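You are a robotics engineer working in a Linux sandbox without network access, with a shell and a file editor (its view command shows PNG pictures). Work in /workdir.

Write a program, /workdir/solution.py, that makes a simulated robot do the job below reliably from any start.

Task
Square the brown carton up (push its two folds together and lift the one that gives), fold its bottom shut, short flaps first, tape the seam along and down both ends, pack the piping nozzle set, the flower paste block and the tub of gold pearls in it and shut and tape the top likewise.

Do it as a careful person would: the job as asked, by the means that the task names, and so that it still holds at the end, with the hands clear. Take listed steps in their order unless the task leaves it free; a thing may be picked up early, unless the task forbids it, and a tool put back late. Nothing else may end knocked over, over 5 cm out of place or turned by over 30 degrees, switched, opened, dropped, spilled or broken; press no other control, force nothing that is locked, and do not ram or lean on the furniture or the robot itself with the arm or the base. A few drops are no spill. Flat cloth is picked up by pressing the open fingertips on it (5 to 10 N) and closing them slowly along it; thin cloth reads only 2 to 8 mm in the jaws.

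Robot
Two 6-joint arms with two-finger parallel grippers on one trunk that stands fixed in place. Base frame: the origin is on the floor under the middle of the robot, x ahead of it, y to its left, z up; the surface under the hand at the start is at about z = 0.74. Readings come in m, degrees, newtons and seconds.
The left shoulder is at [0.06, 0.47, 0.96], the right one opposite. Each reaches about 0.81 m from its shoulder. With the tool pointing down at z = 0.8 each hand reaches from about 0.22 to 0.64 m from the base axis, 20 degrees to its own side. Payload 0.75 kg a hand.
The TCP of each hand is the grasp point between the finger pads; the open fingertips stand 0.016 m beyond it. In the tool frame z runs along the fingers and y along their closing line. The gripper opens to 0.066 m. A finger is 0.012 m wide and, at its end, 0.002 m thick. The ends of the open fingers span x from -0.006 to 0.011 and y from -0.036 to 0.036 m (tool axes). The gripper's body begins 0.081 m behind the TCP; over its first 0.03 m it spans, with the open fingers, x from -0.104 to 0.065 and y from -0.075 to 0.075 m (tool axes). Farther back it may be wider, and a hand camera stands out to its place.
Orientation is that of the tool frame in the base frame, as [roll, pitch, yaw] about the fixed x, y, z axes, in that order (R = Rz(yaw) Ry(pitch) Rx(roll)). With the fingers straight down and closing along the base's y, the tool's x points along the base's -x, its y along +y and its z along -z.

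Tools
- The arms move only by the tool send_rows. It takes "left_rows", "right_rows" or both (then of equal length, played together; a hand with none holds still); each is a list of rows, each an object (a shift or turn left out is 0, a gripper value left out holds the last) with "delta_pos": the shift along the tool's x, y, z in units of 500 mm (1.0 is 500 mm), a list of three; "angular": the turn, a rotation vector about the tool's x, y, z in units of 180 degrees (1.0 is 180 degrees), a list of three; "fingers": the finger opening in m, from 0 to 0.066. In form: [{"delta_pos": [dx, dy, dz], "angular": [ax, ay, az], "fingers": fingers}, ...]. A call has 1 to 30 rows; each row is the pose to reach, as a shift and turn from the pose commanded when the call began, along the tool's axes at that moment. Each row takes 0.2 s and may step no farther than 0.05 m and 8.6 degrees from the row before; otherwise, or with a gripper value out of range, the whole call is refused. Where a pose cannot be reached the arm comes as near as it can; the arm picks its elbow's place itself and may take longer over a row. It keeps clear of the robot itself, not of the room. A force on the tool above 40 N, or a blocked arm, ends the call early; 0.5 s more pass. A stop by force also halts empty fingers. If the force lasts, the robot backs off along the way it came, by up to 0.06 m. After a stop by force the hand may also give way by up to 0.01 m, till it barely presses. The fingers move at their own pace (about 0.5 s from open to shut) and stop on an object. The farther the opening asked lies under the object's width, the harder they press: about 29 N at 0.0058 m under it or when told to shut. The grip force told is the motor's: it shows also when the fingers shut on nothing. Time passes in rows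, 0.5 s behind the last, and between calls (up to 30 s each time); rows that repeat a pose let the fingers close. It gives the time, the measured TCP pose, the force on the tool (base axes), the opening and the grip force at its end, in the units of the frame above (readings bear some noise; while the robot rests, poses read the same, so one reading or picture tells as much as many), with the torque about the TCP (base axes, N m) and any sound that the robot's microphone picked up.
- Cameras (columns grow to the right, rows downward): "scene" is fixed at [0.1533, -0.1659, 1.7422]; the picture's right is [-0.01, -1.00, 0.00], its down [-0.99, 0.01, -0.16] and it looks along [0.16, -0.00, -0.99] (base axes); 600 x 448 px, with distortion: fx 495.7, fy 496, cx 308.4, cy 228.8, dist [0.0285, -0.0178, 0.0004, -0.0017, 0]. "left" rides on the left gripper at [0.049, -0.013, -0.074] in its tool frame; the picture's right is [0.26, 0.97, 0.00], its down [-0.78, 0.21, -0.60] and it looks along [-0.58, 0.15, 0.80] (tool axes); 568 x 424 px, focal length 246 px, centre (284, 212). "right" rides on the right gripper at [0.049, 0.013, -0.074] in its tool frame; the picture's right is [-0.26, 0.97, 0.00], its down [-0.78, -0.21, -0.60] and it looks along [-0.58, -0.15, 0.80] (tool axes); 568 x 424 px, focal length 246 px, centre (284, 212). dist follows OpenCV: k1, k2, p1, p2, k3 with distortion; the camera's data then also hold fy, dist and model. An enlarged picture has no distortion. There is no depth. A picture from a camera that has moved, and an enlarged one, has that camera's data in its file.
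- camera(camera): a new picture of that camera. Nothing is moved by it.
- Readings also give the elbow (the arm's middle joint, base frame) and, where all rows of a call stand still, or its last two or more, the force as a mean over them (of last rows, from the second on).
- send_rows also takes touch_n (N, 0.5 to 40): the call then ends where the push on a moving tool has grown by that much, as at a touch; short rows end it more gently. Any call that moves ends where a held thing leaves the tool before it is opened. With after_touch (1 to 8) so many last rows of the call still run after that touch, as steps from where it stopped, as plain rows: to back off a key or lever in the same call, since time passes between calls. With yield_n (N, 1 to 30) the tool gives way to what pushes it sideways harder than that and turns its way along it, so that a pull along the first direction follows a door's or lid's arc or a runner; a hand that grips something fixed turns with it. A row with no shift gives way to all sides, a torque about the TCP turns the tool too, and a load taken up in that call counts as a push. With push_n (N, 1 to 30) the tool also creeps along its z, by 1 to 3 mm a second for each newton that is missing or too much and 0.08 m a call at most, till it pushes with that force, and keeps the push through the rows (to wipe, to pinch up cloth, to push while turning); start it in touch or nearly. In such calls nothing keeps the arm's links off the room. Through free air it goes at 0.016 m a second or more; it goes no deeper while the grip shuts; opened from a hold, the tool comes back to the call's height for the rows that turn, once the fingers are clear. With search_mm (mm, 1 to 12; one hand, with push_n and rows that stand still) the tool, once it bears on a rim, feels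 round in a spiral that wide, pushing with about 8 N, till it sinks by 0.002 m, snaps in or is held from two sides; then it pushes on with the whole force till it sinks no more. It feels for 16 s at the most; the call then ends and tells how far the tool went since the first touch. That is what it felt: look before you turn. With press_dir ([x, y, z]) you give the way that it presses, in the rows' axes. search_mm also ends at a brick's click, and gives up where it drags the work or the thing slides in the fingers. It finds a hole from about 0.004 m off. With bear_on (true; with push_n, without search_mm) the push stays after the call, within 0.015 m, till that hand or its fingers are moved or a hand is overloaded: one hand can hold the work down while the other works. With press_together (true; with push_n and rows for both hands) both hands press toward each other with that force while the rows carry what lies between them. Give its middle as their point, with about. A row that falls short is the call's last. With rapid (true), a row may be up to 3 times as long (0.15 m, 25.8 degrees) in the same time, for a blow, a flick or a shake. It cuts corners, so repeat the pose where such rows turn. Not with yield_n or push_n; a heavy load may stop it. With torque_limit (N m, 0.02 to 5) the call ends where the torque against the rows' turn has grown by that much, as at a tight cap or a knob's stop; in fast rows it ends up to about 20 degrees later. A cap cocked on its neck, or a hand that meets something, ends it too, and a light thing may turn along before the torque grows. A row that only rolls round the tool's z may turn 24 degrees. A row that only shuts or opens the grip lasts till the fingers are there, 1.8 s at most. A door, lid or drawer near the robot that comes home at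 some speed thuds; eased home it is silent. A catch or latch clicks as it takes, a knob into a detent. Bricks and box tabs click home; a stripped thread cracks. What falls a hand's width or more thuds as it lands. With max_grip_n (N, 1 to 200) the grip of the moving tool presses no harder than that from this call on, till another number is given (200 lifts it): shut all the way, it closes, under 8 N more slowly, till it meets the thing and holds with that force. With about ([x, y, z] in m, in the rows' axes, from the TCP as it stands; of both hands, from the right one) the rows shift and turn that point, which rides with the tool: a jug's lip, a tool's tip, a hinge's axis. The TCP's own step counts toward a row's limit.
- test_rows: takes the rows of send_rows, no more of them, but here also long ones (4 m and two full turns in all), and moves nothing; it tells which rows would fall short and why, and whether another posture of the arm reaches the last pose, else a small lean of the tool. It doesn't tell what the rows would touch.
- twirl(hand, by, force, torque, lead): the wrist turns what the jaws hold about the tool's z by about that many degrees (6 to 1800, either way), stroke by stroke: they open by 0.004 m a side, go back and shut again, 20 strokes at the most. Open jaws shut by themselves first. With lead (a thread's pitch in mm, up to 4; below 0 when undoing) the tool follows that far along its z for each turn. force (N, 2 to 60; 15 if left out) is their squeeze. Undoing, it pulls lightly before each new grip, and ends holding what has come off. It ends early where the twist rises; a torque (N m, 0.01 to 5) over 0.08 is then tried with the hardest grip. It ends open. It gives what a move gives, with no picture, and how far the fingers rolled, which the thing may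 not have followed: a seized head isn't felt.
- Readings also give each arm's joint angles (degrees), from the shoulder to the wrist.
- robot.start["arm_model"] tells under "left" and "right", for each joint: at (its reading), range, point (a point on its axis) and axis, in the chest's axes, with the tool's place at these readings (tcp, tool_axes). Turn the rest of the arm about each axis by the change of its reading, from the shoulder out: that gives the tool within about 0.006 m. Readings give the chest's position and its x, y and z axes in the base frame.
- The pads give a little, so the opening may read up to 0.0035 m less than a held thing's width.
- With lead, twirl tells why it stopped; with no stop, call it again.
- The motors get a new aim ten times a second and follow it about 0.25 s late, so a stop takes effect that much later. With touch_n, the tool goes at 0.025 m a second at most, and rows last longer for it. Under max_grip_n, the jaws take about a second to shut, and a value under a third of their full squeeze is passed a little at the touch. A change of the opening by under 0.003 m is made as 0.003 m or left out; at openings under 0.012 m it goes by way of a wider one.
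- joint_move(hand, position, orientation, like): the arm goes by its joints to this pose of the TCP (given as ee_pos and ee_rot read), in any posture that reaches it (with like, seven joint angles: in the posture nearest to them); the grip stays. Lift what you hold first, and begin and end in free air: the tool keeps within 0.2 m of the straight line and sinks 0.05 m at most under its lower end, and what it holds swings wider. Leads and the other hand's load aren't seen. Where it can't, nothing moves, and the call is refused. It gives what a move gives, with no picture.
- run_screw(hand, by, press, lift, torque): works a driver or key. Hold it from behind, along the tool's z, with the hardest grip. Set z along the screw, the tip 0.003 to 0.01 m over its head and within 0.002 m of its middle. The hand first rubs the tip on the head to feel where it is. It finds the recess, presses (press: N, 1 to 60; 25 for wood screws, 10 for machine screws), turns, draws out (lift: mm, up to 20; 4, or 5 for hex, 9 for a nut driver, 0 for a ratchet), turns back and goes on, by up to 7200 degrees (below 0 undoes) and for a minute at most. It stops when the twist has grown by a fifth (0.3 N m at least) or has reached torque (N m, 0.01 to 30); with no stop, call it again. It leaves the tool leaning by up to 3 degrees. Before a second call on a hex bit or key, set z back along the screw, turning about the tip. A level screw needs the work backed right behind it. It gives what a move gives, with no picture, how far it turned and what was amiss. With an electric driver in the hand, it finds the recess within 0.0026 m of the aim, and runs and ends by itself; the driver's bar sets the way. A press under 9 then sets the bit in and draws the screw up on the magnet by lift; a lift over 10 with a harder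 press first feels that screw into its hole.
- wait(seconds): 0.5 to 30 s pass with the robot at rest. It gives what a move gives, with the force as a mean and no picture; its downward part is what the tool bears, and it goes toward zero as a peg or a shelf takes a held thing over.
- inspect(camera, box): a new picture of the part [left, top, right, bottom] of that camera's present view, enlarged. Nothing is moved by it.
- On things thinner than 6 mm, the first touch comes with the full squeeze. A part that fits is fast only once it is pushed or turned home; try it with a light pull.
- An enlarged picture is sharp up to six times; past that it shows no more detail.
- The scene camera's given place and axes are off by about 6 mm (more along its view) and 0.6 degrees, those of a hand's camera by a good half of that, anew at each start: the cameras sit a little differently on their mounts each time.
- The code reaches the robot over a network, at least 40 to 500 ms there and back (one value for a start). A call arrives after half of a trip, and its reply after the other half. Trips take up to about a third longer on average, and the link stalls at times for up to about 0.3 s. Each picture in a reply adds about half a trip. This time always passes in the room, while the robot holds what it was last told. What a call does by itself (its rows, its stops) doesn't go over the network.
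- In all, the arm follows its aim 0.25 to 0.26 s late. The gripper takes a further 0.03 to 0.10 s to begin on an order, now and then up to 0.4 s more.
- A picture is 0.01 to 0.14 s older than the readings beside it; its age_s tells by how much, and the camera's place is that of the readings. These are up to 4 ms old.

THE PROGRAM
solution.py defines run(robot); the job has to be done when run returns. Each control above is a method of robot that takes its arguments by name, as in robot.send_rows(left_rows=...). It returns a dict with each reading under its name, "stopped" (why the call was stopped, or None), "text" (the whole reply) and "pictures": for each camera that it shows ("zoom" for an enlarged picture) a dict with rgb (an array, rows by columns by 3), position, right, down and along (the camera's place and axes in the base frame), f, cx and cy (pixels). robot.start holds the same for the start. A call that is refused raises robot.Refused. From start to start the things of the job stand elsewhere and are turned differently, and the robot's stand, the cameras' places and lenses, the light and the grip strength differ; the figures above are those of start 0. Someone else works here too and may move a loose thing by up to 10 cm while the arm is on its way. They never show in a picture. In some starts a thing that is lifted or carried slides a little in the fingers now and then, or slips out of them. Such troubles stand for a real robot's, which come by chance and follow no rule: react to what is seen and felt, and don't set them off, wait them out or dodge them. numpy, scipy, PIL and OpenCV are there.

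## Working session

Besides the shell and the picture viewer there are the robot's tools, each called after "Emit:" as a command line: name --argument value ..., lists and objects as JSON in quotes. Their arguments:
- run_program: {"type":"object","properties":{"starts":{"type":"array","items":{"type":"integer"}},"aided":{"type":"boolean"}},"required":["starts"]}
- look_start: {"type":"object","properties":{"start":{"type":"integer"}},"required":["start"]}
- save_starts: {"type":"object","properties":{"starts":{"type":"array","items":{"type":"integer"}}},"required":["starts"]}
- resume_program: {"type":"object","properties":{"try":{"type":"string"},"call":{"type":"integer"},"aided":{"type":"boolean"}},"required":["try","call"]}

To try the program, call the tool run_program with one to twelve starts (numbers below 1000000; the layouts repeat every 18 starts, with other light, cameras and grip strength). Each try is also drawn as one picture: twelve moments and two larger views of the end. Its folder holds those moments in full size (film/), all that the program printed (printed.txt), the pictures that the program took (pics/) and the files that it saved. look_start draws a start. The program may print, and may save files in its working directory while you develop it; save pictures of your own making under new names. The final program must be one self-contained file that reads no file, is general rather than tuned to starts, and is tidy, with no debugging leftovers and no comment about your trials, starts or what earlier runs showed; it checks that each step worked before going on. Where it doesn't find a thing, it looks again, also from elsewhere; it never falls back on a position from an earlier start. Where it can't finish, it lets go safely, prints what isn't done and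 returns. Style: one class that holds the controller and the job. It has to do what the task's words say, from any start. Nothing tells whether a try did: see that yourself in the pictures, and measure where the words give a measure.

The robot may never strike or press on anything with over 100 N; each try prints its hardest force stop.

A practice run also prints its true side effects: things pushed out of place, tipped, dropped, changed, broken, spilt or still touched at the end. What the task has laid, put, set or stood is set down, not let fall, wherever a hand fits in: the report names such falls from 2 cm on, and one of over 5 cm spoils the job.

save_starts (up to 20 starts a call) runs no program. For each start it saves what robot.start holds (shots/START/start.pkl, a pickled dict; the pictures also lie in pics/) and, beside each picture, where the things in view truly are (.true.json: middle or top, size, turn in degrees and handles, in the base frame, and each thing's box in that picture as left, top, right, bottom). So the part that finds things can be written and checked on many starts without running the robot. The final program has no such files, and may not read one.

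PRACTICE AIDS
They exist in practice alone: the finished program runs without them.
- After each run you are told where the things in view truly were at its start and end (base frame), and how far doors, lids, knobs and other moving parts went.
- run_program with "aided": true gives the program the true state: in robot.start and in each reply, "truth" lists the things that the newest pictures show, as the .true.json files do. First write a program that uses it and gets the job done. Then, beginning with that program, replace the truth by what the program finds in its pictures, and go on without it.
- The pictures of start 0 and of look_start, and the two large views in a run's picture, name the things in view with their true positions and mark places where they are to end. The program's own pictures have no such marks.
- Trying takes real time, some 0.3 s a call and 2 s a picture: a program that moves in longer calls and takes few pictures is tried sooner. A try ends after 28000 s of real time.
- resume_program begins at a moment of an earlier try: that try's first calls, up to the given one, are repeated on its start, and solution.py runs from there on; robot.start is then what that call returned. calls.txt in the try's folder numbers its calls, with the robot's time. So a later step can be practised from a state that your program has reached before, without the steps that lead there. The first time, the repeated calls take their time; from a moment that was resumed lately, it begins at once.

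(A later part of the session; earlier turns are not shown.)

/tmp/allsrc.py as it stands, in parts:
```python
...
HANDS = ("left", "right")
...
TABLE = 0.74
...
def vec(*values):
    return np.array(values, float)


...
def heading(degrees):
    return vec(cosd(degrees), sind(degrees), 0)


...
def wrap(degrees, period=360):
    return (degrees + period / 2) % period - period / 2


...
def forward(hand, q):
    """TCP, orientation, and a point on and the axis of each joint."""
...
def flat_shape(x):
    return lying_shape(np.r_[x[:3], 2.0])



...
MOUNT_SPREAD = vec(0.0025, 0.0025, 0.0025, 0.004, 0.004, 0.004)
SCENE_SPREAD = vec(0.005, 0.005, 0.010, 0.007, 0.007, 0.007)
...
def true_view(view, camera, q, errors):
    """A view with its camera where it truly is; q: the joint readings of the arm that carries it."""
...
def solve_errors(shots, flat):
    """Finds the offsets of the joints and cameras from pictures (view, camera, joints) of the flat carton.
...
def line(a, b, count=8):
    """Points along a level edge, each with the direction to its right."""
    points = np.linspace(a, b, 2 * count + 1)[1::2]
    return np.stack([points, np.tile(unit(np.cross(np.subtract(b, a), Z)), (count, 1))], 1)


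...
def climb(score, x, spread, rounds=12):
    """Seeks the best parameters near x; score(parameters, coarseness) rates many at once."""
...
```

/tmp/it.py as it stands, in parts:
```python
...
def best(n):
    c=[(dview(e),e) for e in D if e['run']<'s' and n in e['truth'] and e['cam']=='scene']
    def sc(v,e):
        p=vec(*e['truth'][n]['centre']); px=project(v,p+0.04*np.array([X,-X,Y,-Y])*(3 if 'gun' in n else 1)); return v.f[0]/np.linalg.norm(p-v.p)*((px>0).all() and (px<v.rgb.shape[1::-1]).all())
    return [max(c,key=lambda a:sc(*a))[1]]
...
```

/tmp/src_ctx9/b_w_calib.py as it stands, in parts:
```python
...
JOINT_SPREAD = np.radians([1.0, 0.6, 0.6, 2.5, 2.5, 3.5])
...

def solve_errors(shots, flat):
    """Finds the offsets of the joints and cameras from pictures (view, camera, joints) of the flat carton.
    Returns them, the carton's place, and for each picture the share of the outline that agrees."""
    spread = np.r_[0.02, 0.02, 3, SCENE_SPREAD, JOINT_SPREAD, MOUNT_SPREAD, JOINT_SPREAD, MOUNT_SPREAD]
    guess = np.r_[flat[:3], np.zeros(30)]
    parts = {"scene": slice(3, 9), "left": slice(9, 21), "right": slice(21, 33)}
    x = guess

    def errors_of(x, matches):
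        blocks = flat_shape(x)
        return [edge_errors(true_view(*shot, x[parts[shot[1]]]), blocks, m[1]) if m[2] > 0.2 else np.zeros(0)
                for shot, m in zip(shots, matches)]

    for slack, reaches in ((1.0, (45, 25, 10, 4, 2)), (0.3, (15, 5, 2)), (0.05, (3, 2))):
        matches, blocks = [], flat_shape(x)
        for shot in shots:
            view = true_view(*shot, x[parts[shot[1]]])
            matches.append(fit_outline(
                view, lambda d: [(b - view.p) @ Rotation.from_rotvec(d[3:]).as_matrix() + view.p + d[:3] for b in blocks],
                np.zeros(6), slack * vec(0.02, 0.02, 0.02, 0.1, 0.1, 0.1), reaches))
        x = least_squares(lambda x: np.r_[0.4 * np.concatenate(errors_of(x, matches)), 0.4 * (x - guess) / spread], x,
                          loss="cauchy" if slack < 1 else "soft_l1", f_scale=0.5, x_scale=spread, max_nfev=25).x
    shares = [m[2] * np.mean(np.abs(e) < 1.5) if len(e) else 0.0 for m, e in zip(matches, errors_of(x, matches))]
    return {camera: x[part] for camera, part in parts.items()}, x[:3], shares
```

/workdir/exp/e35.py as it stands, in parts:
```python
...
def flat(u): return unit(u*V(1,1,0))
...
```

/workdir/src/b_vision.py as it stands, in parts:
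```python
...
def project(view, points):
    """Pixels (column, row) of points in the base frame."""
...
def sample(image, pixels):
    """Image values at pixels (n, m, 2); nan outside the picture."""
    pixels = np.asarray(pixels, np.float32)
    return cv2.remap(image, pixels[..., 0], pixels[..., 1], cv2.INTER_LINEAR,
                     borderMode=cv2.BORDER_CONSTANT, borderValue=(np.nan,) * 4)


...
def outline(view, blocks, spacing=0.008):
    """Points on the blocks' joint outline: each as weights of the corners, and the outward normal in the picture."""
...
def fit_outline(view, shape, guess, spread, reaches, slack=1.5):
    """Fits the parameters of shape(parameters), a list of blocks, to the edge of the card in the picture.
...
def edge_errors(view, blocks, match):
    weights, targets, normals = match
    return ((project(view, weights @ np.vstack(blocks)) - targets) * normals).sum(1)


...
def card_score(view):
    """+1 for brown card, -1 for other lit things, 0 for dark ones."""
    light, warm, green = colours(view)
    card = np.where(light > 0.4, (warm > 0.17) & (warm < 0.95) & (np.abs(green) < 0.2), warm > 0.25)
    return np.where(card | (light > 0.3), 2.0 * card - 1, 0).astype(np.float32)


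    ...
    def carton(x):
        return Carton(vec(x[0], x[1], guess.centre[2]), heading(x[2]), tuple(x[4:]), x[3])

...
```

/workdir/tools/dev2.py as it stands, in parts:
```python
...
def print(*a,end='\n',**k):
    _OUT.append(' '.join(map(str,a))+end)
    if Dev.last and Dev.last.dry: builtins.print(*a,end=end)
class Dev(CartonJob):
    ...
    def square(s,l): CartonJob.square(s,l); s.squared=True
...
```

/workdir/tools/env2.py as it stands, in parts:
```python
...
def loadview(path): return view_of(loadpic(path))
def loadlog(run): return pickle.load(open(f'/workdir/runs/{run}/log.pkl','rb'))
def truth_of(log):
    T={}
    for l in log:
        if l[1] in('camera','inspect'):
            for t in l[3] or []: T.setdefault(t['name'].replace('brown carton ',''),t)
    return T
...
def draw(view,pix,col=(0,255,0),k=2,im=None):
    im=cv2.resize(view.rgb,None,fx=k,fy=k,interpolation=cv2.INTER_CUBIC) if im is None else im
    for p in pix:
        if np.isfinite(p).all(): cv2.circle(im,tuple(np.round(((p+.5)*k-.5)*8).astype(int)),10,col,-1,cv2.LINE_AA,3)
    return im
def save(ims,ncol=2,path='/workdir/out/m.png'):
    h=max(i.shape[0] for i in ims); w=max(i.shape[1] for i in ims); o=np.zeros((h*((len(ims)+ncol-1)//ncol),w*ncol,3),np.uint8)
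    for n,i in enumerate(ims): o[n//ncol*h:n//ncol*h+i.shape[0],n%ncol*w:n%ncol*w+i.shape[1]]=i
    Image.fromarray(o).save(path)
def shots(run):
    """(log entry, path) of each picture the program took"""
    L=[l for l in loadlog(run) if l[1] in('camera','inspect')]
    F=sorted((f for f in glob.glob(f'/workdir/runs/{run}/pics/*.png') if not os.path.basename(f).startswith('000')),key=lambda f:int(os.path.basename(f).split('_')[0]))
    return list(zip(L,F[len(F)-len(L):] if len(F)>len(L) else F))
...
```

```bash
cd /workdir && cat src/g_flaps.py src/i_turn.py && cat tools/dev2.py && cat tools/mk2.py && cat tools/o.sh && cat x/half.py x/all.py x/t1.py
```

```text
    # ------------------------------------------------------------ the flaps

    def check_pinch(self, hand):
        self.check_grip(hand, 0.0008, 0.012, "the flap")

    def pinch_pose(self, box, pinch, angle, radius=0.056, fingers=None):
        """A hand astride a flap that stands at this angle."""
        out, side = box.hinge(pinch.flap)[1], box.v if pinch.flap == LEFT else box.u
        R = axes((out * sind(angle) - Z * cosd(angle)) * cosd(pinch.lean) - side * sind(pinch.lean), np.sign(pinch.lean) * side)
        return Goal(box.on_flap(pinch.flap, angle, radius, pinch.along + (radius - 0.056) * tand(pinch.lean)), R, fingers)

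    def pinch(self, *pinches):
        def hands(radius, fingers):
            return {pinch.hand: self.pinch_pose(self.box, pinch, self.box.flaps[pinch.flap], radius, fingers) for pinch in pinches}

        self.go(**hands(0.135, 0.055), by_joints=True)
        self.confirm_carton()
        self.go(**hands(0.056, None), step=0.02)
        self.move(**hands(0.056, 0.0), rest=3)
        for pinch in pinches:
            self.check_pinch(pinch.hand)

    def let_go(self, *hands):
        """Opens pinches and draws the hands off the flaps."""
        self.move(**{h: self.want[h]._replace(fingers=0.045) for h in hands}, rest=3)
        self.go(**{h: shifted(self.want[h], -0.075 * self.want[h].R[:, 2]) for h in hands}, step=0.025)

    def view_carton(self, *hands):
        """Takes these hands out of the view, each to its own side of the carton, and finds the carton anew."""
        self.go(**{h: Goal(vec(0.26 if h == "left" else 0.34, self.box.centre[1] + 0.29 * SIDE[h], 1.07), axes(-Z, -X - SIDE[h] * Y))
                   for h in hands}, by_joints=True)
        self.box = self.find_carton(self.box)
        return self.box

    def start_fold(self):
        """Bends the left short flap in by a pinch, which keeps the limp tube from shearing."""
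        box = self.view_carton(*HANDS)
        self.pinch(BEND_LEFT)
        self.go(right=[self.pinch_pose(box, BEND_LEFT, angle) for angle in (15, 30, 45, 55)], step=0.012, turn=5, rest=2)
        self.go(right=[self.pinch_pose(box, BEND_LEFT, angle) for angle in (40, 22)], step=0.015)
        self.let_go("right")
        self.box = box.folded(LEFT, 22)

    def press_flap(self, hand, box, flap, end, finger):
        """Pushes a flap down as fast as it follows, while the other hand keeps the carton in its place.
        finger(angle, off) is the pushing hand's goal. Returns the carton and the angle reached."""
        holder = "left" if hand == "right" else "right"
        (hinge, out), held, angle = box.hinge(flap), self.pose(holder)[0], box.flaps[flap]
        self.go(**{hand: [finger(angle, 0.02), finger(angle, 0.006)]}, step=0.015)
        angles = []
        while True:
            drift, lead = level(self.pose(holder)[0] - held), self.want[hand].p - self.pose(hand)[0]
            arm = self.tip(hand) - hinge - drift
            radius = max(0.01, np.hypot(arm @ out, arm[2]))
            angles.append(90 + wrap(np.degrees(np.arctan2(-arm @ out, arm[2]) + np.arcsin(0.0045 / radius)) - 90))
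            self.trace(angles[-1], radius, drift @ out, lead)
            if angles[-1] > end - 1 or np.linalg.norm(lead) > 0.02 and angles[-1] < max(angles[:-2], default=-90) + 4 or len(angles) > 20:
                return box._replace(centre=box.centre + drift), angles[-1]
            goal = finger(min(angles[-1] + 16, end + 3), 0.0045)
            self.go(**{hand: shifted(goal, 0.5 * drift + lead * min(1.0, 0.045 / (np.linalg.norm(lead) + 1e-9))),
                       holder: shifted(self.want[holder], -0.5 * drift)}, step=0.012)

    def fold_short(self, flap):
        """While the other hand holds a long flap, pokes a short flap well past shut, so that it stays down."""
        hand, holder = ("left", "right") if flap == LEFT else ("right", "left")
        box = self.view_carton(hand)
        s, out, holding = -SIDE[hand], box.hinge(flap)[1], self.want[holder]

        def poke(angle, off):
            radius, along, tilt, lean = (np.interp(angle, (30, 75, 115, 150), column) for column in (
                (0.06, 0.058, 0.048, 0.043), (0.048, 0.04, 0.025, 0.025), (18, 20, 10, -3), (32, 18, 14, 14)))
            R = axes(-Z - out * tand(tilt) + s * box.v * tand(lean), -s * box.v)
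            return tip_goal(box.on_flap(flap, angle, radius, s * along, off), R, 0.0)

        self.go(**{hand: shifted(poke(box.flaps[flap], 0.03), 0.04 * Z)}, by_joints=True)
        angle = self.press_flap(hand, box, flap, 152, poke)[1]
        self.box = box.folded(flap, 0.62 * angle - 2)
        self.call("wait", seconds=15)
        self.go(**{hand: [poke(angle - 30, 0.0045), poke(80, 0.006), shifted(poke(80, 0.006), 0.08 * Z)], holder: holding}, step=0.02)
        self.check_pinch(holder)

    def fold_long(self):
        """The right hand pushes the front flap down and holds it, the left the back flap; it stays astride the seam."""
        def pusher(flap, R, radius, along):
            finger = TIP + 0.0335 * Y * np.sign(R[:, 1] @ box.v)
            return lambda angle, off: tip_goal(box.on_flap(flap, angle, radius, along, off), R, OPEN, at=finger)

        box = self.view_carton("right")
        front = pusher(FRONT, axes(-Z + box.v * tand(17) + box.u * tand(12), box.u), 0.06, -0.02)
        self.go(right=shifted(front(box.flaps[FRONT], 0.03), 0.05 * Z), by_joints=True)
        box, angle = self.press_flap("right", box, FRONT, 90, front)
        if angle < 80:
            self.box = box._replace(flaps=(max(0.0, 0.6 * angle - 9), 70, 0, 70))
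            raise Setback("the front flap does not go down")
        self.grip("left", OPEN)
        box, angle = self.press_flap("left", box, BACK, 90, pusher(BACK, axes(-Z - box.u * tand(30), box.u), 0.047, 0.05))
        if angle < 80:
            raise Setback("the back flap does not go down")
        self.go(right=[shifted(Goal(*self.pose("right")), by) for by in (0.05 * Z - 0.01 * box.v, 0.12 * (Z - box.u) - 0.05 * box.v)])
        self.box = box._replace(flaps=(90,) * 4)

    def shut(self):
        """Folds the upper flaps in, the short ones first; the left hand stays on them."""
        self.view_carton(*HANDS)
        left_open = self.box.flaps[LEFT] < 75
        if left_open:
            self.pinch(HOLD_FRONT)
            self.fold_short(LEFT)
            self.view_carton("left")
        self.pinch(HOLD_BACK)
        if left_open:
            self.let_go("right")
        if self.box.flaps[RIGHT] < 75:
            self.fold_short(RIGHT)
        self.fold_long()
        self.view_carton("right")
        self.go(left=self.hold_down(self.box, False)._replace(p=self.pose("left")[0]), step=0.01)

    # ------------------------------------------------------------ moving the carton

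    def on_walls(self, box, height, gap=0.002, force=0.0, tilts=(0, 0), roll=0, fingers=None, swing=0):
        """Both hands' fingertips at this height on the middles of the long walls."""
        return {h: tip_goal(level(box.centre) + height * Z + s * (HALF_WIDTH + CARD + gap) * box.v,
                            spin(Z, swing) @ axes(-s * box.v * cosd(tilt) - Z * sind(tilt), spin(box.v, roll) @ box.u),
                            fingers, -s * force * box.v)
                for (h, s), tilt in zip(SIDE.items(), tilts)}

    def check_between(self):
        span = np.linalg.norm(self.tip("left") - self.tip("right"))
        self.note_span(span)
        self.expect(span > 0.135, "the carton is not between the hands")

    def carry(self, to):
        """Takes the carton, bottom up, between the fingertips and sets it down elsewhere."""
        def hands(box, up, gap, force=0.0):
            return self.on_walls(box._replace(centre=box.at(0.012 + gap / 2, 0, 0)), box.centre[2] + up, gap, force, (42, 58), fingers=0.0, swing=7)

        box = self.box
        self.go(**hands(box, 0.1, 0.06), by_joints=True)
        self.confirm_carton()
        self.go_through([hands(box, 0.033, 0.04), hands(box, 0.033, 0.012)])
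        self.go(**hands(box, 0.033, 0.002, 7), step=0.006)
        self.box = to
        self.go_through([hands(box, 0.048, 0.002, 7), hands(to, 0.048, 0.002, 7), hands(to, 0.031, 0.002, 7)], step=0.012, turn=4)
        self.go_through([hands(to, 0.031, 0.002), hands(to, 0.033, 0.04), hands(to, 0.06, 0.09)], step=0.015)

    def turn_over(self):
        """Lifts the carton between the fingertips, rolls it end over end and stands it on its bottom."""
        grasp, aloft, spot = TABLE + 0.1, TABLE + 0.178, self.spot("turning")
        landed = TABLE + (ON_FLAPS - grasp) + (ON_BOTTOM - TABLE)
        box = self.view_carton(*HANDS)
        for _ in range(2):
            if np.linalg.norm(box.centre - spot.centre) < 0.025 and box.u @ spot.u > cosd(12):
                break
            self.carry(spot)
            box = self.box = self.find_carton(spot)
        self.go(**self.on_walls(box, grasp + 0.01, 0.035, fingers=0.03), step=0.02)
        self.confirm_carton()
        self.go(**self.on_walls(box, grasp, 0.012), step=0.02)
        self.settle(*HANDS)
        self.go(**self.on_walls(box, grasp, force=8), step=0.006)
        self.check_between()
        self.go(**self.on_walls(box, aloft, force=8), step=0.015)
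        self.check_between()
        self.go_through([self.on_walls(box, aloft, force=8, roll=roll) for roll in range(10, 181, 10)], turn=5)
        self.check_between()
        self.go(**self.on_walls(box, landed + 0.02, 0.005, 8, (15, 15), 180), step=0.015)
        self.go(**self.on_walls(box, landed - 0.004, 0.005, 8, (15, 15), 180), step=0.006)
        self.go_through([self.on_walls(box, height, gap, 0, (tilt, tilt), 180) for height, gap, tilt in (
            (landed - 0.002, 0.006, 15), (landed + 0.005, 0.04, 20), (landed + 0.15, 0.08, 35))], step=0.018)
        self.box = Carton(level(box.centre) + ON_BOTTOM * Z, box.u)

    def carry_open(self, to, pinches, angles):
        """Pinches both long flaps, bends them through these angles and carries the open carton by them."""
        def hands(box, angle, up=0.0):
            return {pinch.hand: shifted(self.pinch_pose(box, pinch, angle), up * Z) for pinch in pinches}

        box = self.view_carton(*HANDS)
        self.pinch(*pinches)
        self.go_through([hands(box, angle) for angle in angles], step=0.012, turn=5)
        self.box = to.folded(FRONT, angles[-1]).folded(BACK, angles[-1])
        self.go_through([hands(box, angles[-1], 0.014), hands(to, angles[-1], 0.014), hands(to, angles[-1])], step=0.014, turn=4)
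        for h in HANDS:
            self.check_pinch(h)
        self.let_go(*HANDS)

import pickle, sys
np.set_printoptions(precision=4,suppress=True,linewidth=220)
def mm(a): return np.round(np.asarray(a)*1e3).astype(int)
import builtins
_OUT=[]
def print(*a,end='\n',**k):
    _OUT.append(' '.join(map(str,a))+end)
    if Dev.last and Dev.last.dry: builtins.print(*a,end=end)
class Dev(CartonJob):
    last=None
    def __init__(s,robot,state=None):
        Dev.last=s
        s.truth={}; s.seen=[]; s.n=0; s.log=[]; s.dry=robot.__class__.__name__=='F'
        super().__init__(robot)
        if state: s.__dict__.update({k:v for k,v in state.items() if k not in('dry',)}); s.want={h:Goal(*g) for h,g in s.want.items()}; s.revive()
        s.eat(robot.start)
    def revive(s):
        for k,v in list(s.__dict__.items()):
            if isinstance(v,dict) and '__nt' in v: s.__dict__[k]=globals()[v['__nt']](*v['v'])
    def eat(s,r):
        for t in r.get('truth',[]) or []: s.truth[t['name'].replace('brown carton ','')]=t
        if r.get('pictures'): s.seen=[t['name'].replace('brown carton ','') for t in r.get('truth',[]) or []]
    def call(s,name,**kw):
        r=super().call(name,**kw); s.n+=1; s.eat(r)
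        if 'left_ee_pos' in r and name not in('camera','inspect'):
            s.log.append((s.n,name,dict(s.sent),{k:v for k,v in r.items() if k not in('pictures','text','truth')},{h:tuple(g) for h,g in s.want.items()},{h:d.copy() for h,d in s.drag.items()}))
            extra=[l for l in r['text'].split('\n') if l and not l.startswith(('stops so far','stopped','clock','left_','right_','chest','left joints allow','right joints allow'))]
            if extra: print('!'+' '.join(extra).replace('heard: ','')[:110],end=' ')
            if r['stopped']: print('  STOP',s.n,r['stopped'][11:70])
        elif name in('camera','inspect'): s.log.append((s.n,name,kw,r.get('truth'),{k:v for k,v in s.now.items() if k not in('pictures','text','truth')}))
        return r
    def mark(s,name):
        name='%d%s'%(s.stage,name)
        d={k:({'__nt':type(v).__name__,'v':tuple(v)} if hasattr(v,'_fields') else v) for k,v in s.__dict__.items() if k not in('robot','now','log','scene')}; d['scene']={'__nt':'View','v':tuple(s.scene._replace(rgb=np.zeros(s.scene.rgb.shape[:2]+(0,),np.uint8)))}; d['want']={h:tuple(g) for h,g in s.want.items()}
        pickle.dump(d,open(f'state_{name}.pkl','wb')); print('MARK',name,s.n,'t%.0f'%s.now['clock']); s.dump()
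    def dump(s): pickle.dump(s.log,open('log.pkl','wb')); open('out.txt','w').write(''.join(_OUT))
    def rep(s,*hs):
        for h in hs:
            p,R=s.pose(h); g=s.want[h]
            print(f"{s.n} {h[0].upper()} p{mm(p)} e{mm(p-g.p)} a{np.round(np.degrees(R@turn_between(g.R,R)))} F{np.round(s.now[h+'_contact_force']).astype(int)} o{s.opening(h)*1e3:.1f} q{np.round(np.degrees(s.joints(h))).astype(int)}")
    def note(s,what,*hs):
        if s.verbose: print(s.n,what,*[f"{h[0].upper()}e{mm(s.pose(h)[0]-s.want[h].p)}o{s.opening(h)*1e3:.0f}" for h in hs])
    verbose=True; gunshots=((30,5.5,0),(24,2,8),(-22,1.5,8),(-55,-5.5,0),(-45,-4.5,0)); stage=0
    def show(s,w,span):
        if s.dry or not s.truth: return
        s.pic(); t=s.truth.get('brown carton',{'centre':[0,0,0]}); print(s.n,w,'sh',s.shear(),'t',t.get('tilt'),'y',t.get('yaw'),'c',mm(t['centre']),s.flapstr(),'d',mm(span-np.linalg.norm(s.tip('left')-s.tip('right'))) if span else '',*[f"{h[0].upper()}e{mm(s.pose(h)[0]-s.want[h].p)}" for h in HANDS])
    def trace(s,angle,r,d,lead):
        if s.verbose: print(f'{angle:.0f}/r{r*1e3:.0f}/d{d*1e3:.0f}/l{np.linalg.norm(lead)*1e3:.0f}',end=' ')
    def tcarton(s,guess):
        C,u,a,w,th=s.boxf(); u=unit(level(u)); return Carton(C,u*np.sign(u@guess.u),guess.flaps,th)
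    def find_carton(s,guess):
        if s.dry: return guess
        b=CartonJob.find_carton(s,guess)
        try: t=s.tcarton(guess); print(s.n,'box',mm(b.centre[:2]),'g%.0f'%(bearing(b.u)-90),'err',mm(b.centre-t.centre),'%.1f'%wrap(bearing(b.u)-bearing(t.u)),'sh%.0f/%.0f'%(b.shear,t.shear),np.round(b.flaps).astype(int),'s%.2f'%s.share,s.flapstr())
        except Exception as e: print(s.n,'box',mm(b.centre[:2]),'no truth')
        return b
    def find_tube(s,guess):
        if s.dry: return np.r_[guess[:3],87 if s.squared else 2]
        x=CartonJob.find_tube(s,guess)
        try: e=np.round((x-np.r_[s.tflat(),s.shear()])*[1e3,1e3,1,1])
        except Exception: e='?'
        print(s.n,'tube',np.round(x*[1e3,1e3,1,1]),'err',e,'s%.2f'%s.share); return x
    squared=False
    def square(s,l): CartonJob.square(s,l); s.squared=True
    def slide_flat(s,f,t): CartonJob.slide_flat(s,f,t); s.slid=t
    def find_flat(s,corrected=True): return (s.slid,None) if s.dry else CartonJob.find_flat(s,corrected)
    def calibrate(s):
        if s.dry: return s.tflat()
        f=CartonJob.calibrate(s)
        try: print(s.n,'cal',np.round(np.array(s.shares)*10).astype(int),np.round((f-s.tflat())*[1e3,1e3,1]))
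        except Exception: pass
        return f
    def tplace(s,n):
        t=s.truth[{GUN:'red tape gun',LEAFLET:'carton leaflet'}.get(n,n)]; c=vec(*t['centre'])
        c=c+{GUN:spin(Z,t['yaw'])@vec(.0365,.0105,0),LEAFLET:-0.0965*heading(t['yaw']+90)}.get(n,ZERO); return np.r_[c[:2],t['yaw']]
    def seek(s,n):
        if s.dry: s.places[n]=s.tplace(n)
        else: CartonJob.seek(s,n)
    def hover(s,h,n,above):
        if not s.dry: return CartonJob.hover(s,h,n,above)
        s.go(**{h:above(s.places[n])},by_joints=True); return s.places[n]
    def confirm(s,*a):
        if not s.dry: CartonJob.confirm(s,*a)
    def gauge_gun(s,held,upright=False): return held if s.dry else CartonJob.gauge_gun(s,held,upright)
    def note_found(s,w,n,p,q):
        try: e=p-s.tplace(n); e[2]=0 if n==TUB else wrap(e[2],180); e=np.round(e*[1e3,1e3,1]).astype(int)
        except Exception: e='?'
        print(s.n,w,n[:4],e,'%.1f'%q)
    def note_confirm(s,d,a,b): print(s.n,'conf',np.round(d*[1e3,1e3,1]).astype(int),'%.2f %.2f'%(a,b))
    def note_tape(s,h,a,b): print(s.n,'tape',h[0],np.round(np.nan_to_num(a,nan=-.1)*10).astype(int),np.round(np.nan_to_num(b,nan=-.1)*10).astype(int))
    def note_span(s,d): print(s.n,'span',mm(d))
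    def note_gun(s,a,b,q): print(s.n,'held',np.round(np.degrees(turn_between(a[1],b[1]))),mm(a[1].T@(b[0]+b[1]@ROLLER-a[0]-a[1]@ROLLER)),'%.1f'%q)
    def tgunpose(s,R0):
        t=s.truth['red tape gun']; c=vec(*t['centre']); h=vec(*t['handles'][0])
        def res(w):
            Rg=Rotation.from_rotvec(w).as_matrix()@R0; x=Rg[:,0]; a=np.radians(t['yaw'])
            return np.r_[(c+Rg@vec(-0.094,-0.017,0)-h)/0.0005,(np.degrees(np.arccos(Rg[2,2]))-t['tilt'])/0.4,(x[0]*np.sin(a)-x[1]*np.cos(a))/0.008,w/0.08]
        w=least_squares(res,np.zeros(3)).x; Rg=Rotation.from_rotvec(w).as_matrix()@R0; return c+Rg@vec(.0365,.0105,0),Rg,w
    gk=None
    def gunshow(s,w,box,seat):
        if s.dry: return
        w=tuple(w)+(0,0)[len(w)-3:]; p,R=s.pose('right'); M=np.array([box.u,box.v,Z]); rd=mm(M@(p+R@seat[0]-box.centre)); key=(round(w[2]),w[3],w[4])
        if key!=s.gk: print('\n',s.n,'T%d/%g/%g'%key,end=' ')
        print('%d,%d>%d,%d,%d'%(*mm(w[:2]),*rd)+('o%.1f'%(s.opening('right')*1e3) if key[1] else ''),end=' ')
        new=key!=s.gk; s.gk=key
        if not s.truth or not new or key not in s.gunshots: return
        s.pic(); s.pic('right') if 'red tape gun' not in s.seen else 0; c,Rg,w=s.tgunpose(R@seat[1])
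        try: t=s.tcarton(box); tc=mm(M@(t.centre-box.centre)),round(wrap(bearing(t.u)-bearing(box.u)))
        except Exception: t,tc=box,''
        print('TRUE',mm(np.array([t.u,t.v,Z])@(c+Rg@ROLLER-t.centre)),'th%.0f'%np.degrees(np.arctan2(Rg[:,0]@box.u,-Rg[2,0])),'dw',np.round(np.degrees(Rg.T@w)).astype(int),'box',*tc,end=' ')
    def flapstr(s):
        return ' '.join(''.join(w[0] for w in k.split()[:2]).upper()+'%.0f'%s.truth[k]['now'] for k in sorted(s.seen) if 'flap' in k and abs(s.truth[k]['now'])>2.5)
    def opening(s,h):
        o=CartonJob.opening(s,h); f=s.want[h].force
        return 0.0218+(0.0022 if f@s.box.u<-4 else 0.0012 if f@s.box.u>4 else 0) if s.dry and h=='right' and s.load[h][0]>3 else o
    def expect(s,*a):
        if not s.dry: CartonJob.expect(s,*a)
    def pose(s,h):
        if not(getattr(s,'dry',0) and hasattr(s,'want') and 'trim' in s.__dict__): return CartonJob.pose(s,h)
        g=s.want[h]
        if h=='right' and s.load[h][0]>3:
            M=np.array([s.box.u,s.box.v,Z]); x=M@(g.p+g.R@g.at-s.box.centre); d=vec(.1205,.087,.0665)-np.abs(x)
            if d.min()>0 and x[2]>-0.03: k=0 if d[0]<d[2] else 2; return g.p+M[k]*np.sign(x[k])*d[k],g.R
        return g.p,g.R
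    def tflat(s):
        if s.dry and 'brown carton' not in s.truth:
            t=s.truth['inside']; u=heading(t['yaw']+180); return np.r_[(vec(*t['top'])+0.045*np.cross(u,Z))[:2],bearing(u)]
        t=s.truth['brown carton']; return np.r_[t['centre'][:2],wrap(t['yaw']+180)]
    def shear(s):
        T=s.truth; return next((T[k]['now'] if k!='back wall' else 180-T[k]['now'] for k in('left wall','right wall','back wall') if k in s.seen),-1)
    def pic(s,cam='scene',box=None):
        if box is None: return s.call('camera',camera=cam)['pictures'][cam]
        return s.call('inspect',camera=cam,box=[int(b) for b in box])['pictures']['zoom']
    def zoom(s,p,half=0.2):
        if not hasattr(s,'cam0'): s.cam0={k:v for k,v in (s.robot.start.get('pictures',{}).get('scene') or s.pic()).items() if k!='rgb'}
        c=s.cam0; d=np.array(p)-c['position']; z=d@c['along']; u=c['f']*(d@c['right'])/z+c['cx']; v=c['f']*(d@c['down'])/z+c['cy']; w=c['f']*half/z
        return s.pic('scene',[max(0,u-w*4/3),max(0,v-w),min(599,u+w*4/3),min(447,v+w)])
    def tr(s,items=False):
        o=[]
        for k in s.seen:
            t=s.truth[k]
            if 'now' in t and (abs(t['now'])<0.5 or k in('back wall','right wall') and 'left wall' in s.seen): continue
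            if 'now' in t: o.append(''.join(w[0] for w in k.split()).upper().rstrip('F')+f"={t['now']:.0f}" if 'flap' in k else f"{k[0].upper()}W={t['now']:.0f}")
            elif k in('brown carton','red tape gun') or items and k in ITEMN: o.append(f"{k[-3:]}{mm(t['centre'])}y{t['yaw']:.0f}t{t['tilt']:.0f}")
        print('   T',' '.join(sorted(o)))
    def boxf(s):
        T={k:s.truth[k] for k in s.seen}
        a=-unit(sum(vec(*T[k]['axis']) for k in T if k.endswith('wall')))
        u=unit(sum(g*vec(*T[k]['axis']) for k,g in(('front bottom flap',1),('back bottom flap',-1),('front top flap',-1),('back top flap',1)) if k in T))
        u=unit(u-a*(u@a)); w=np.cross(a,u)
        th=T['left wall']['now'] if 'left wall' in T else T['right wall']['now'] if 'right wall' in T else 180-T['back wall']['now']
        return vec(*T['brown carton']['centre'])+0.00175*w+0.075*(-cosd(th)*u+sind(th)*w),u,a,w,th
    def tbox(s,guess):
        s.pic(); s.tr()
        if s.dry: return guess
        C,u=s.boxf()[:2]; u=unit(level(u)); return Carton(C,u*np.sign(u@guess.u))
    def job(s,first=None,last=99):
        for k,(what,step) in enumerate(s.steps()):
            if k<(s.stage if first is None else first) or k>last: continue
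            s.stage=k; step(); s.stage=k+1; s.mark('')
ITEMN=('piping nozzle set','flower paste block','tub of gold pearls')
def U(g): return heading(g+90)
import sys,base64,glob
# mk2.py exp.py [state.pkl]
src=''.join(open(f).read() for f in sorted(glob.glob('/workdir/src/[a-y]_*.py')))+open('/workdir/tools/dev2.py').read()
st='None'
if len(sys.argv)>2: st='pickle.loads(__import__("base64").b64decode(%r))'%base64.b64encode(open(sys.argv[2],'rb').read())
src+='\nSTATE='+st+'\n'+open(sys.argv[1]).read()
src+='''
_run=run
def run(robot):
    try: _run(robot)
    except Exception as e:
        if robot.__class__.__name__=='F': raise
        import traceback; print('FAIL',repr(e)[:150],[f'{f.name}:{f.lineno}' for f in traceback.extract_tb(e.__traceback__)[2:]][-5:]); builtins.print(_OUT[-1])
    finally:
        if Dev.last: Dev.last.dump()
'''
open('/workdir/solution.py','w').write(src)
#!/bin/bash
# o.sh run [from_regex] [to_regex] : compact out.txt
f=/workdir/runs/$1/out.txt
sed -n "/${2:-.}/,/${3:-NEVERMATCH}/p" $f | tr '\n' '|' | sed 's/  */ /g; s/\[ /[/g; s/ \]/]/g; s/| /|/g; s/\. / /g; s/\.\]/]/g' | fold -w 4000; echo
def run(robot):
    b=Dev(robot,STATE); b.job(last=2)
def run(robot):
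    b=Dev(robot,STATE); b.job(); b.rest(*HANDS)
def run(robot):
    b=Dev(robot,STATE)
    b.trim={h:np.zeros(6) for h in HANDS}
    try: b.tape_seam()
    except Setback as e:
        print('SETBACK',e); b.back_off('right')
    p, R = b.pose("left")
    b.go(left=[Goal(p + 0.03 * Z, R), Goal(p + 0.08 * Z + 0.03 * b.box.v, R)])
    b.view_carton(*HANDS); b.check_tape()
```

```bash
cd /workdir && cat tools/env2.py && cat tools/calchk.py && ls runs/057_start0/pics | head -30 && ls runs | tail -30
```

```text
import glob,json,pickle,os,sys
open('/tmp/allsrc.py','w').write(''.join(open(_f).read() for _f in sorted(glob.glob('/workdir/src/[a-y]_*.py')))); exec(compile(open('/tmp/allsrc.py').read(),'/tmp/allsrc.py','exec'))
from PIL import Image
np.set_printoptions(precision=4,suppress=True,linewidth=220)
def mm(a): return np.round(np.asarray(a)*1e3).astype(int)
def loadpic(path):
    c=json.load(open(path.replace('.png','.json'))); c['rgb']=np.array(Image.open(path).convert('RGB')); return c
def loadview(path): return view_of(loadpic(path))
def loadlog(run): return pickle.load(open(f'/workdir/runs/{run}/log.pkl','rb'))
def truth_of(log):
    T={}
    for l in log:
        if l[1] in('camera','inspect'):
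            for t in l[3] or []: T.setdefault(t['name'].replace('brown carton ',''),t)
    return T
def flat_world(c,yaw):
    u=heading(yaw+180); R=np.column_stack([u,Z,np.cross(u,Z)]); o=level(c)+(TABLE+CARD)*Z+R@(HALF_WIDTH*vec(-cosd(2),sind(2),0))
    return [b@R.T+o for b in carton_blocks(2)]
def draw(view,pix,col=(0,255,0),k=2,im=None):
    im=cv2.resize(view.rgb,None,fx=k,fy=k,interpolation=cv2.INTER_CUBIC) if im is None else im
    for p in pix:
        if np.isfinite(p).all(): cv2.circle(im,tuple(np.round(((p+.5)*k-.5)*8).astype(int)),10,col,-1,cv2.LINE_AA,3)
    return im
def save(ims,ncol=2,path='/workdir/out/m.png'):
    h=max(i.shape[0] for i in ims); w=max(i.shape[1] for i in ims); o=np.zeros((h*((len(ims)+ncol-1)//ncol),w*ncol,3),np.uint8)
    for n,i in enumerate(ims): o[n//ncol*h:n//ncol*h+i.shape[0],n%ncol*w:n%ncol*w+i.shape[1]]=i
    Image.fromarray(o).save(path)
def shots(run):
    """(log entry, path) of each picture the program took"""
    L=[l for l in loadlog(run) if l[1] in('camera','inspect')]
    F=sorted((f for f in glob.glob(f'/workdir/runs/{run}/pics/*.png') if not os.path.basename(f).startswith('000')),key=lambda f:int(os.path.basename(f).split('_')[0]))
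    return list(zip(L,F[len(F)-len(L):] if len(F)>len(L) else F))
def dview(d):
    v=true_view(loadview(d['file']),d['cam'],d['q'],d['E'][d['cam']])
    return blanked(v,[s for h in HANDS for s in arm_solids(h,d['arms'][h])]) if 'arms' in d else v
def data(): return pickle.load(open('/workdir/out/data.pkl','rb'))
def rect(v,c,ex,ey,hx,hy,res):
    a,b=np.meshgrid(np.arange(-hx,hx,res)+res/2,np.arange(hy,-hy,-res)-res/2)
    return np.nan_to_num(sample(v.rgb.astype(np.float32),project(v,c+a[...,None]*ex+b[...,None]*ey))).astype(np.uint8)
exec(open('/workdir/tools/env2.py').read())
for run in sys.argv[1:]:
    S=shots(run); T=truth_of(loadlog(run)); t=T.get('brown carton')
    sh=[]
    for l,f in S[1:10]:
        cam=l[2]['camera']; sh.append((loadview(f),cam,None if cam=='scene' else np.radians(np.delete(l[4][cam+'_joint angles'],2))))
    tr=np.r_[t['centre'][:2],wrap(t['yaw']+180)]
    g=fit_outline(sh[0][0],flat_shape,tr,vec(.02,.02,5),(25,8,3))[0]
    E,x,s=solve_errors(sh,g)
    src=open('/workdir/src/b_w_calib.py').read().replace('flat_shape(x)','flat_shape(flat)'); G=dict(globals()); exec(src,G)
    E2,x2,s2=G['solve_errors'](sh,tr)
    print(run,'scene-only',np.round((g-tr)*[1e3,1e3,1],1),'cal',np.round((x-tr)*[1e3,1e3,1],1),np.round(s,1))
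    for EE,xx in((E,x),(E2,tr)):
        o=[]
        for shot in sh:
            v=true_view(*shot,EE[shot[1]]); _,m,_=fit_outline(v,lambda d:flat_shape(xx),np.zeros(1),np.ones(1),(3,)); o.append(np.median(np.abs(edge_errors(v,flat_shape(xx),m))) if m else -1)
        print('  res',np.round(o,2),'mount',mm(EE['left'][6:]),mm(EE['right'][6:]),mm(EE['scene']))
    for h in HANDS:
        print(' ',h[0],np.round(np.degrees(E[h][:6]),1),np.round(np.degrees(E2[h][:6]),1),end=' ')
        for p in(vec(.35,0,.76),vec(.45,.33*SIDE[h],.76),vec(.35,0,.93)):
            q=inverse(h,p,leaning(-outward(h,p),20,-X)); print(mm(forward(h,q+E[h][:6])[0]-forward(h,q+E2[h][:6])[0]),end='')
        print()
    v1,v2=true_view(sh[0][0],'scene',None,E['scene']),true_view(sh[0][0],'scene',None,E2['scene']); o=[]
    for p in(vec(.35,0,.76),vec(.45,.33,.76),vec(.45,-.33,.76),vec(.35,0,.93)):
        d=v1.R@v2.R.T@(p-v2.p); o.append(mm(v1.p+d*(p[2]-v1.p[2])/d[2]-p)[:2])
    print('  scene',*o)
000_left.json
000_left.png
000_right.json
000_right.png
000_scene.json
000_scene.png
003_scene.json
003_scene.png
004_zoom.json
004_zoom.png
007_left.json
007_left.png
011_left.json
011_left.png
014_left.json
014_left.png
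017_left.json
017_left.png
022_right.json
022_right.png
026_right.json
026_right.png
029_right.json
029_right.png
032_right.json
032_right.png
034_zoom.json
034_zoom.png
035_scene.json
035_scene.png
044_start1
044_start12
044_start15
044_start9
045_start0
045_start10
045_start12
045_start13
045_start15
045_start16
045_start2
045_start7
045_start8
046_start10
047_start10
047_start16
047_start7
048_start10
049_start10
050_start10
051_start10
052_start10
053_start10
054_start10
055_start10
056_start10
057_start0
057_start3
057_start7
057_start8
```

```bash
cd /workdir && cat > tools/calv.py <<'E'
exec(open('/workdir/tools/env2.py').read())
run=sys.argv[1]
S=shots(run); T=truth_of(loadlog(run)); t=T.get('brown carton')
sh=[]
for l,f in S[1:10]:
    cam=l[2]['camera']; sh.append((loadview(f),cam,None if cam=='scene' else np.radians(np.delete(l[4][cam+'_joint angles'],2))))
tr=np.r_[t['centre'][:2],wrap(t['yaw']+180)]
g=fit_outline(sh[0][0],flat_shape,tr,vec(.02,.02,5),(25,8,3))[0]
E,x,s=solve_errors(sh,g)
print('true',tr,'scene only',g,'cal',x,np.round(s,2))
print('scene',E['scene']/SCENE_SPREAD)
for h in HANDS: print(h,np.round(np.degrees(E[h][:6]),1),E[h][6:]/MOUNT_SPREAD)
ims=[]
for shot in sh[1:]:
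    v0=shot[0]; v=true_view(*shot,E[shot[1]])
    b=flat_shape(g); w,n=outline(v0,b); im=draw(v0,project(v0,w@np.vstack(b)),(255,0,0),1)
    b=flat_shape(x); w,n=outline(v,b); im=draw(v,project(v,w@np.vstack(b)),(0,255,0),1,im)
    ims.append(cv2.resize(im,None,fx=.7,fy=.7,interpolation=cv2.INTER_AREA))
save(ims,4)
E
python3 tools/calv.py 057_start0
```

```text
true [ 0.32 -0.15 90.  ] scene only [ 0.3219 -0.1539 90.2301] cal [ 0.3497 -0.1802 85.425 ] [0.84 0.63 0.2  0.69 0.26 0.48 0.76 0.48 0.29]
scene [  5.4357  -1.7297  -0.9007  -0.5406  -0.1449 -12.0212]
left [ 0.1  6.1 -8.8  2.  -2.6 -2.3] [ 12.0003   4.8654   1.1559   1.1884 -14.73    -0.0034]
right [-6.5  2.8 -1.9  0.5  2.6 -3.1] [ 1.3368 -2.5954 -1.1424  0.1584  0.9078  0.0398]
```

View /workdir/out/m.png

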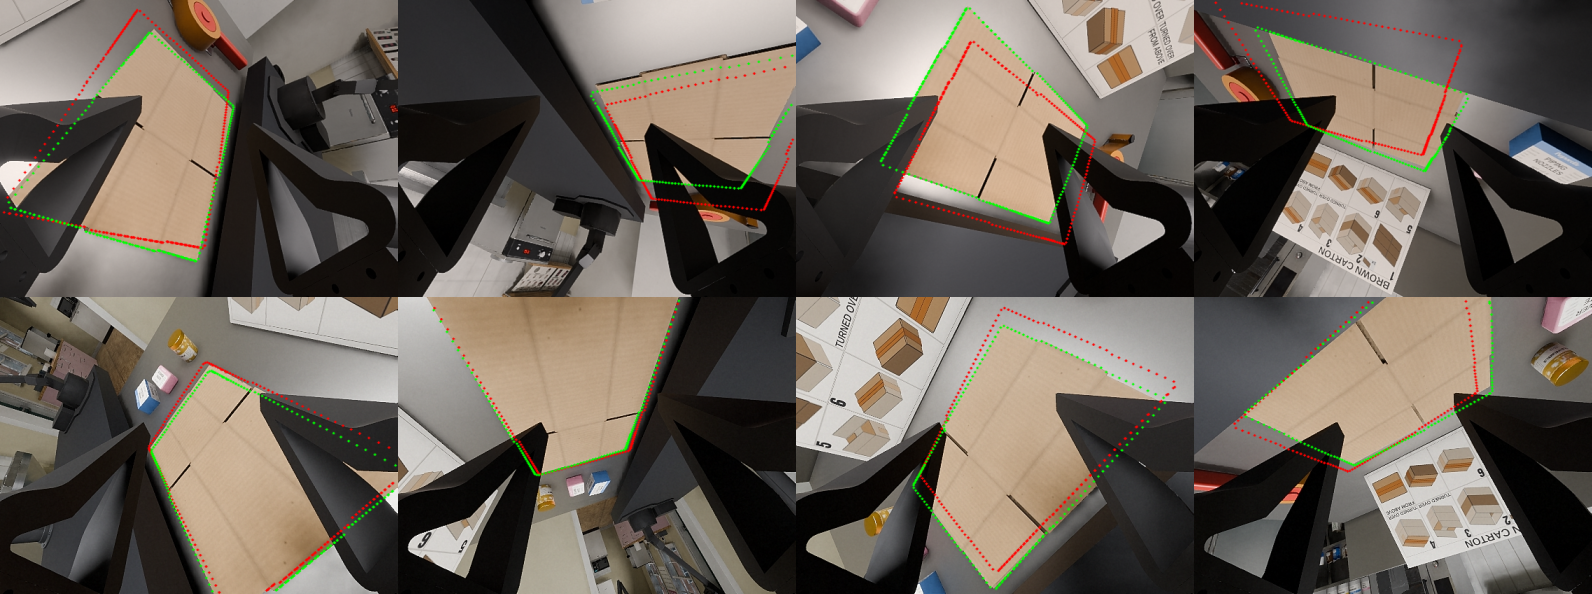

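```bash
cd /workdir && cp -r src /tmp/src_ctx10 && python3 - <<'E'
import re
s=open('src/b_w_calib.py').read()
old=s[s.index('def solve_errors'):]
new='''def rough_offsets(shots, flat):
    """The joint offsets of one arm with which the flat carton covers the card in all its pictures best."""
    u, v = heading(flat[2]), heading(flat[2] - 90)
    corners = [vec(*flat[:2], TABLE + 0.007) + along * u + across * v
               for along, across in ((0.105, 0.126), (-0.255, 0.126), (-0.255, -0.126), (0.105, -0.126))]
    rim = np.vstack([line(corners[k], corners[k - 1], 14) for k in range(4)])
    scores = [card_score(view) for view, _, _ in shots]

    def agreement(x, coarseness):
        total = -0.01 * np.square(x / JOINT_SPREAD).sum(1)
        for (view, hand, q), score in zip(shots, scores):
            _, _, points, joint_axes = forward(hand, q)
            turns, places = Rotation.from_rotvec(x @ joint_axes).as_matrix(), view.p + x @ np.cross(joint_axes, view.p - points)
            for gap in np.array([-1, -0.3, 0.3, 1]) * 0.025 * coarseness:
                seen = (rim[:, 0] + gap * rim[:, 1] - places[:, None]) @ turns + view.p
                total = total - np.sign(gap) * np.nan_to_num(sample(score, project(view, seen))).mean(1)
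        return total

    return climb(agreement, np.zeros(6), 1.5 * JOINT_SPREAD, 16)[0]


def solve_errors(shots, flat):
    """Finds the offsets of the joints and cameras from pictures (view, camera, joints) of the flat carton.
    Returns them, the carton's place, and for each picture the share of the outline that agrees."""
    spread = np.r_[0.02, 0.02, 3, SCENE_SPREAD, JOINT_SPREAD, MOUNT_SPREAD, JOINT_SPREAD, MOUNT_SPREAD]
    guess = np.r_[flat[:3], np.zeros(30)]
    parts = {"scene": slice(3, 9), "left": slice(9, 21), "right": slice(21, 33)}
    x = guess.copy()
    for h in HANDS:
        x[parts[h]][:6] = rough_offsets([shot for shot in shots if shot[1] == h], flat)

    def errors_of(x, matches):
        blocks = flat_shape(x)
        return [edge_errors(true_view(*shot, x[parts[shot[1]]]), blocks, m[1]) if m[2] > 0.2 else np.zeros(0)
                for shot, m in zip(shots, matches)]

    def misfit(x, matches, tolerance):
        errors = np.concatenate(errors_of(x, matches))
        return np.r_[np.sign(errors) * tolerance * np.sqrt(np.log1p(np.square(errors / tolerance))), (x - guess) / spread]

    for slack, reaches, tolerance in ((0.3, (15, 5, 2), 3.0), (0.2, (8, 4, 2), 1.25), (0.05, (3, 2), 1.25)):
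        matches, blocks = [], flat_shape(x)
        for shot in shots:
            view = true_view(*shot, x[parts[shot[1]]])
            matches.append(fit_outline(
                view, lambda d: [(b - view.p) @ Rotation.from_rotvec(d[3:]).as_matrix() + view.p + d[:3] for b in blocks],
                np.zeros(6), slack * vec(0.02, 0.02, 0.02, 0.1, 0.1, 0.1), reaches))
        x = least_squares(misfit, x, args=(matches, tolerance), x_scale=spread, max_nfev=25).x
    shares = [m[2] * np.mean(np.abs(e) < 1.5) if len(e) else 0.0 for m, e in zip(matches, errors_of(x, matches))]
    return {camera: x[part] for camera, part in parts.items()}, x[:3], shares

'''
open('src/b_w_calib.py','w').write(s.replace(old,new))
E
cat > tools/calall.py <<'E'
exec(open('/workdir/tools/env2.py').read())
import time
for run in sys.argv[1:]:
    S=shots(run); T=truth_of(loadlog(run)); t=T.get('brown carton')
    if t is None or len(S)<10: print(run,'skip'); continue
    sh=[]
    for l,f in S[1:10]:
        cam=l[2]['camera']; sh.append((loadview(f),cam,None if cam=='scene' else np.radians(np.delete(l[4][cam+'_joint angles'],2))))
    if [s[1] for s in sh]!=['scene']+['left']*4+['right']*4: print(run,'other'); continue
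    tr=np.r_[t['centre'][:2],wrap(t['yaw']+180)]
    g=fit_outline(sh[0][0],flat_shape,tr,vec(.02,.02,5),(25,8,3))[0]
    t0=time.time(); E,x,s=solve_errors(sh,g); t1=time.time()-t0
    r=[np.round(np.degrees(rough_offsets([q for q in sh if q[1]==h],g)-E[h][:6])).astype(int) for h in HANDS]
    print(run,np.round((x-tr)*[1e3,1e3,1],1),np.round(np.array(s)*10).astype(int),'sig%.1f %.1f %.1f'%(np.abs(E['scene']/SCENE_SPREAD).max(),*[np.abs(E[h]/np.r_[JOINT_SPREAD,MOUNT_SPREAD]).max() for h in HANDS]),*[np.round(np.degrees(E[h][:6])).astype(int) for h in HANDS],'rough off',max(np.abs(r[0]).max(),np.abs(r[1]).max()),'%.0fs'%t1)
E
python3 tools/calall.py $(ls runs | grep -E '^0(4[3-7]|5[67])')
```

```text
043_start15 other
044_start1 other
044_start12 other
044_start15 other
044_start9 otherTraceback (most recent call last):
  File "/workdir/tools/calall.py", line 4, in <module>
    S=shots(run); T=truth_of(loadlog(run)); t=T.get('brown carton')
  File "<string>", line 30, in shots
  File "<string>", line 9, in loadlog
FileNotFoundError: [Errno 2] No such file or directory: '/workdir/runs/045_start0/log.pkl'
```

```bash
cd /workdir && for r in runs/04[3-9]* runs/05*; do echo -n "$(basename $r):$(ls $r/log.pkl 2>/dev/null | wc -l):$(ls $r/pics | grep -c png) "; done; echo; python3 tools/calall.py 056_start10 057_start0 057_start3 057_start7 057_start8 046_start10 047_start10 047_start16 047_start7
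```

```text
043_start15:1:14 044_start1:1:33 044_start12:1:33 044_start15:1:33 044_start9:1:30 045_start0:0:3 045_start10:0:3 045_start12:0:3 045_start13:0:3 045_start15:0:3 045_start16:0:3 045_start2:0:3 045_start7:0:3 045_start8:0:3 046_start10:1:15 047_start10:1:25 047_start16:1:25 047_start7:1:27 048_start10:1:4 049_start10:1:12 050_start10:1:16 051_start10:1:15 052_start10:1:21 053_start10:1:21 054_start10:1:16 055_start10:1:28 056_start10:1:105 057_start0:1:50 057_start3:1:60 057_start7:1:91 057_start8:1:77 
056_start10 [ 2.1  6.4 -0.1] [8 7 7 7 3 6 8 6 2] sig2.3 1.9 1.8 [-1  0  0  2  1 -2] [ 0  0 -1  2 -1  0] rough off 2 6s
057_start0 [ 0.9 -4.3 -1.3] [9 7 7 7 3 5 8 6 5] sig3.6 3.7 1.9 [ 1  1 -1  3 -4  2] [-2  0  1  0  2 -2] rough off 3 5s
057_start3 [ 1.7 -0.4  0.4] [7 7 7 7 7 8 8 7 8] sig1.6 1.9 1.4 [ 0  0  0  1 -1  1] [-1  0  0  2 -1  1] rough off 1 5s
057_start7 [-0.6  3.7  0.6] [7 6 3 6 6 4 5 6 6] sig1.8 1.8 2.3 [-1  0  0  0  3 -4] [ 1  0  0 -3  0 -4] rough off 3 5s
057_start8 [ 6.1  2.7 -0.5] [6 5 4 4 0 5 5 5 0] sig1.5 1.6 1.9 [-1  0  1  4 -1 -4] [ 0  0  0 -1 -1  4] rough off 2 4s
046_start10 [ 1.   6.2 -0.1] [8 7 7 6 3 6 7 6 2] sig2.3 1.7 1.7 [-1  0  0  2  1 -1] [ 0  0 -1  2 -1  0] rough off 2 6s
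047_start10 [ 1.2  6.7 -0. ] [7 7 7 6 3 6 7 6 2] sig2.3 1.8 1.7 [-1  0  0  2  1 -1] [ 0  0 -1  2 -1  0] rough off 2 5s
047_start16 [3.6 3.4 0.3] [7 5 6 6 6 6 6 6 5] sig2.0 0.7 3.1 [-1  0  0  1  0  2] [-1  0  0  2 -1  3] rough off 2 4s
047_start7 [0.3 1.9 0.4] [7 5 3 6 6 4 5 7 7] sig1.7 1.6 2.3 [-1  0  0 -1  3 -4] [ 1  0  0 -3  0 -4] rough off 3 5s
```

```bash
cd /workdir && python3 tools/calv.py 057_start0 && python3 - <<'E'
exec(open('/workdir/tools/env2.py').read())
L=loadlog('057_start0')
for l in L[:24]:
    if l[1]=='send_rows': 
        print(l[0],l[3]['stopped'],np.round(np.delete(l[3]['left_joint angles'],2)),np.round(np.delete(l[3]['right_joint angles'],2)))
    else: print(l[0],l[1])
E
```

```text
true [ 0.32 -0.15 90.  ] scene only [ 0.3219 -0.1539 90.2301] cal [ 0.3209 -0.1543 88.7489] [0.88 0.73 0.68 0.67 0.29 0.55 0.76 0.59 0.51]
scene [ 0.3369  0.2174 -0.6819  0.3945  0.3733 -3.5892]
left [ 0.7  0.7 -0.9  2.6 -3.7  1.8] [ 0.2088  0.0069 -3.7008  0.9461  0.203  -0.009 ]
right [-1.6 -0.4  0.5  0.3  1.6 -1.8] [-0.6682 -1.2508  1.8838  0.3663 -0.0399  0.0746]
1 joint_move
2 joint_move
3 camera
4 inspect
5 None [ 49.  44.  71.  80.  46. 108.] [-43. -25. 103.   0. 102.  -5.]
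6 camera
7 None [50. 38. 72. 47. 68. -2.] [-43. -25. 104.   0. 102.  -5.]
8 None [ 51.  33.  73.  24.  84. -83.] [-43. -25. 104.   0. 102.  -5.]
9 camera
10 None [ 81.  39.  70. -48.  64. -59.] [-43. -25. 104.   0. 102.  -5.]
11 camera
12 None [ 84.  33.  71. -20.  60.  83.] [-43. -25. 104.   0. 102.  -5.]
13 camera
14 None [ -8. -28. 113.  -0.  95.  -8.] [-43. -25. 104.   0. 102.  -5.]
15 None [ -8. -28. 113.  -0.  95.  -8.] [-10.   6. 140.  81.  66.  68.]
16 camera
17 None [ -8. -28. 113.  -0.  95.  -8.] [ -1.   7. 124.  43.  73. -40.]
18 None [ -8. -28. 113.  -0.  95.  -8.] [   5.    7.  114.   20.   77. -105.]
19 camera
20 None [ -8. -28. 113.  -0.  95.  -8.] [ 74.  -9. 142. -53.  62. -26.]
21 camera
22 None [ -8. -28. 113.  -0.  95.  -8.] [ 81.  -8. 129. -29.  53. 115.]
23 camera
24 None [ -8. -28. 113.  -0.  95.  -8.] [-43. -25. 103.  -0. 102.  -5.]
```

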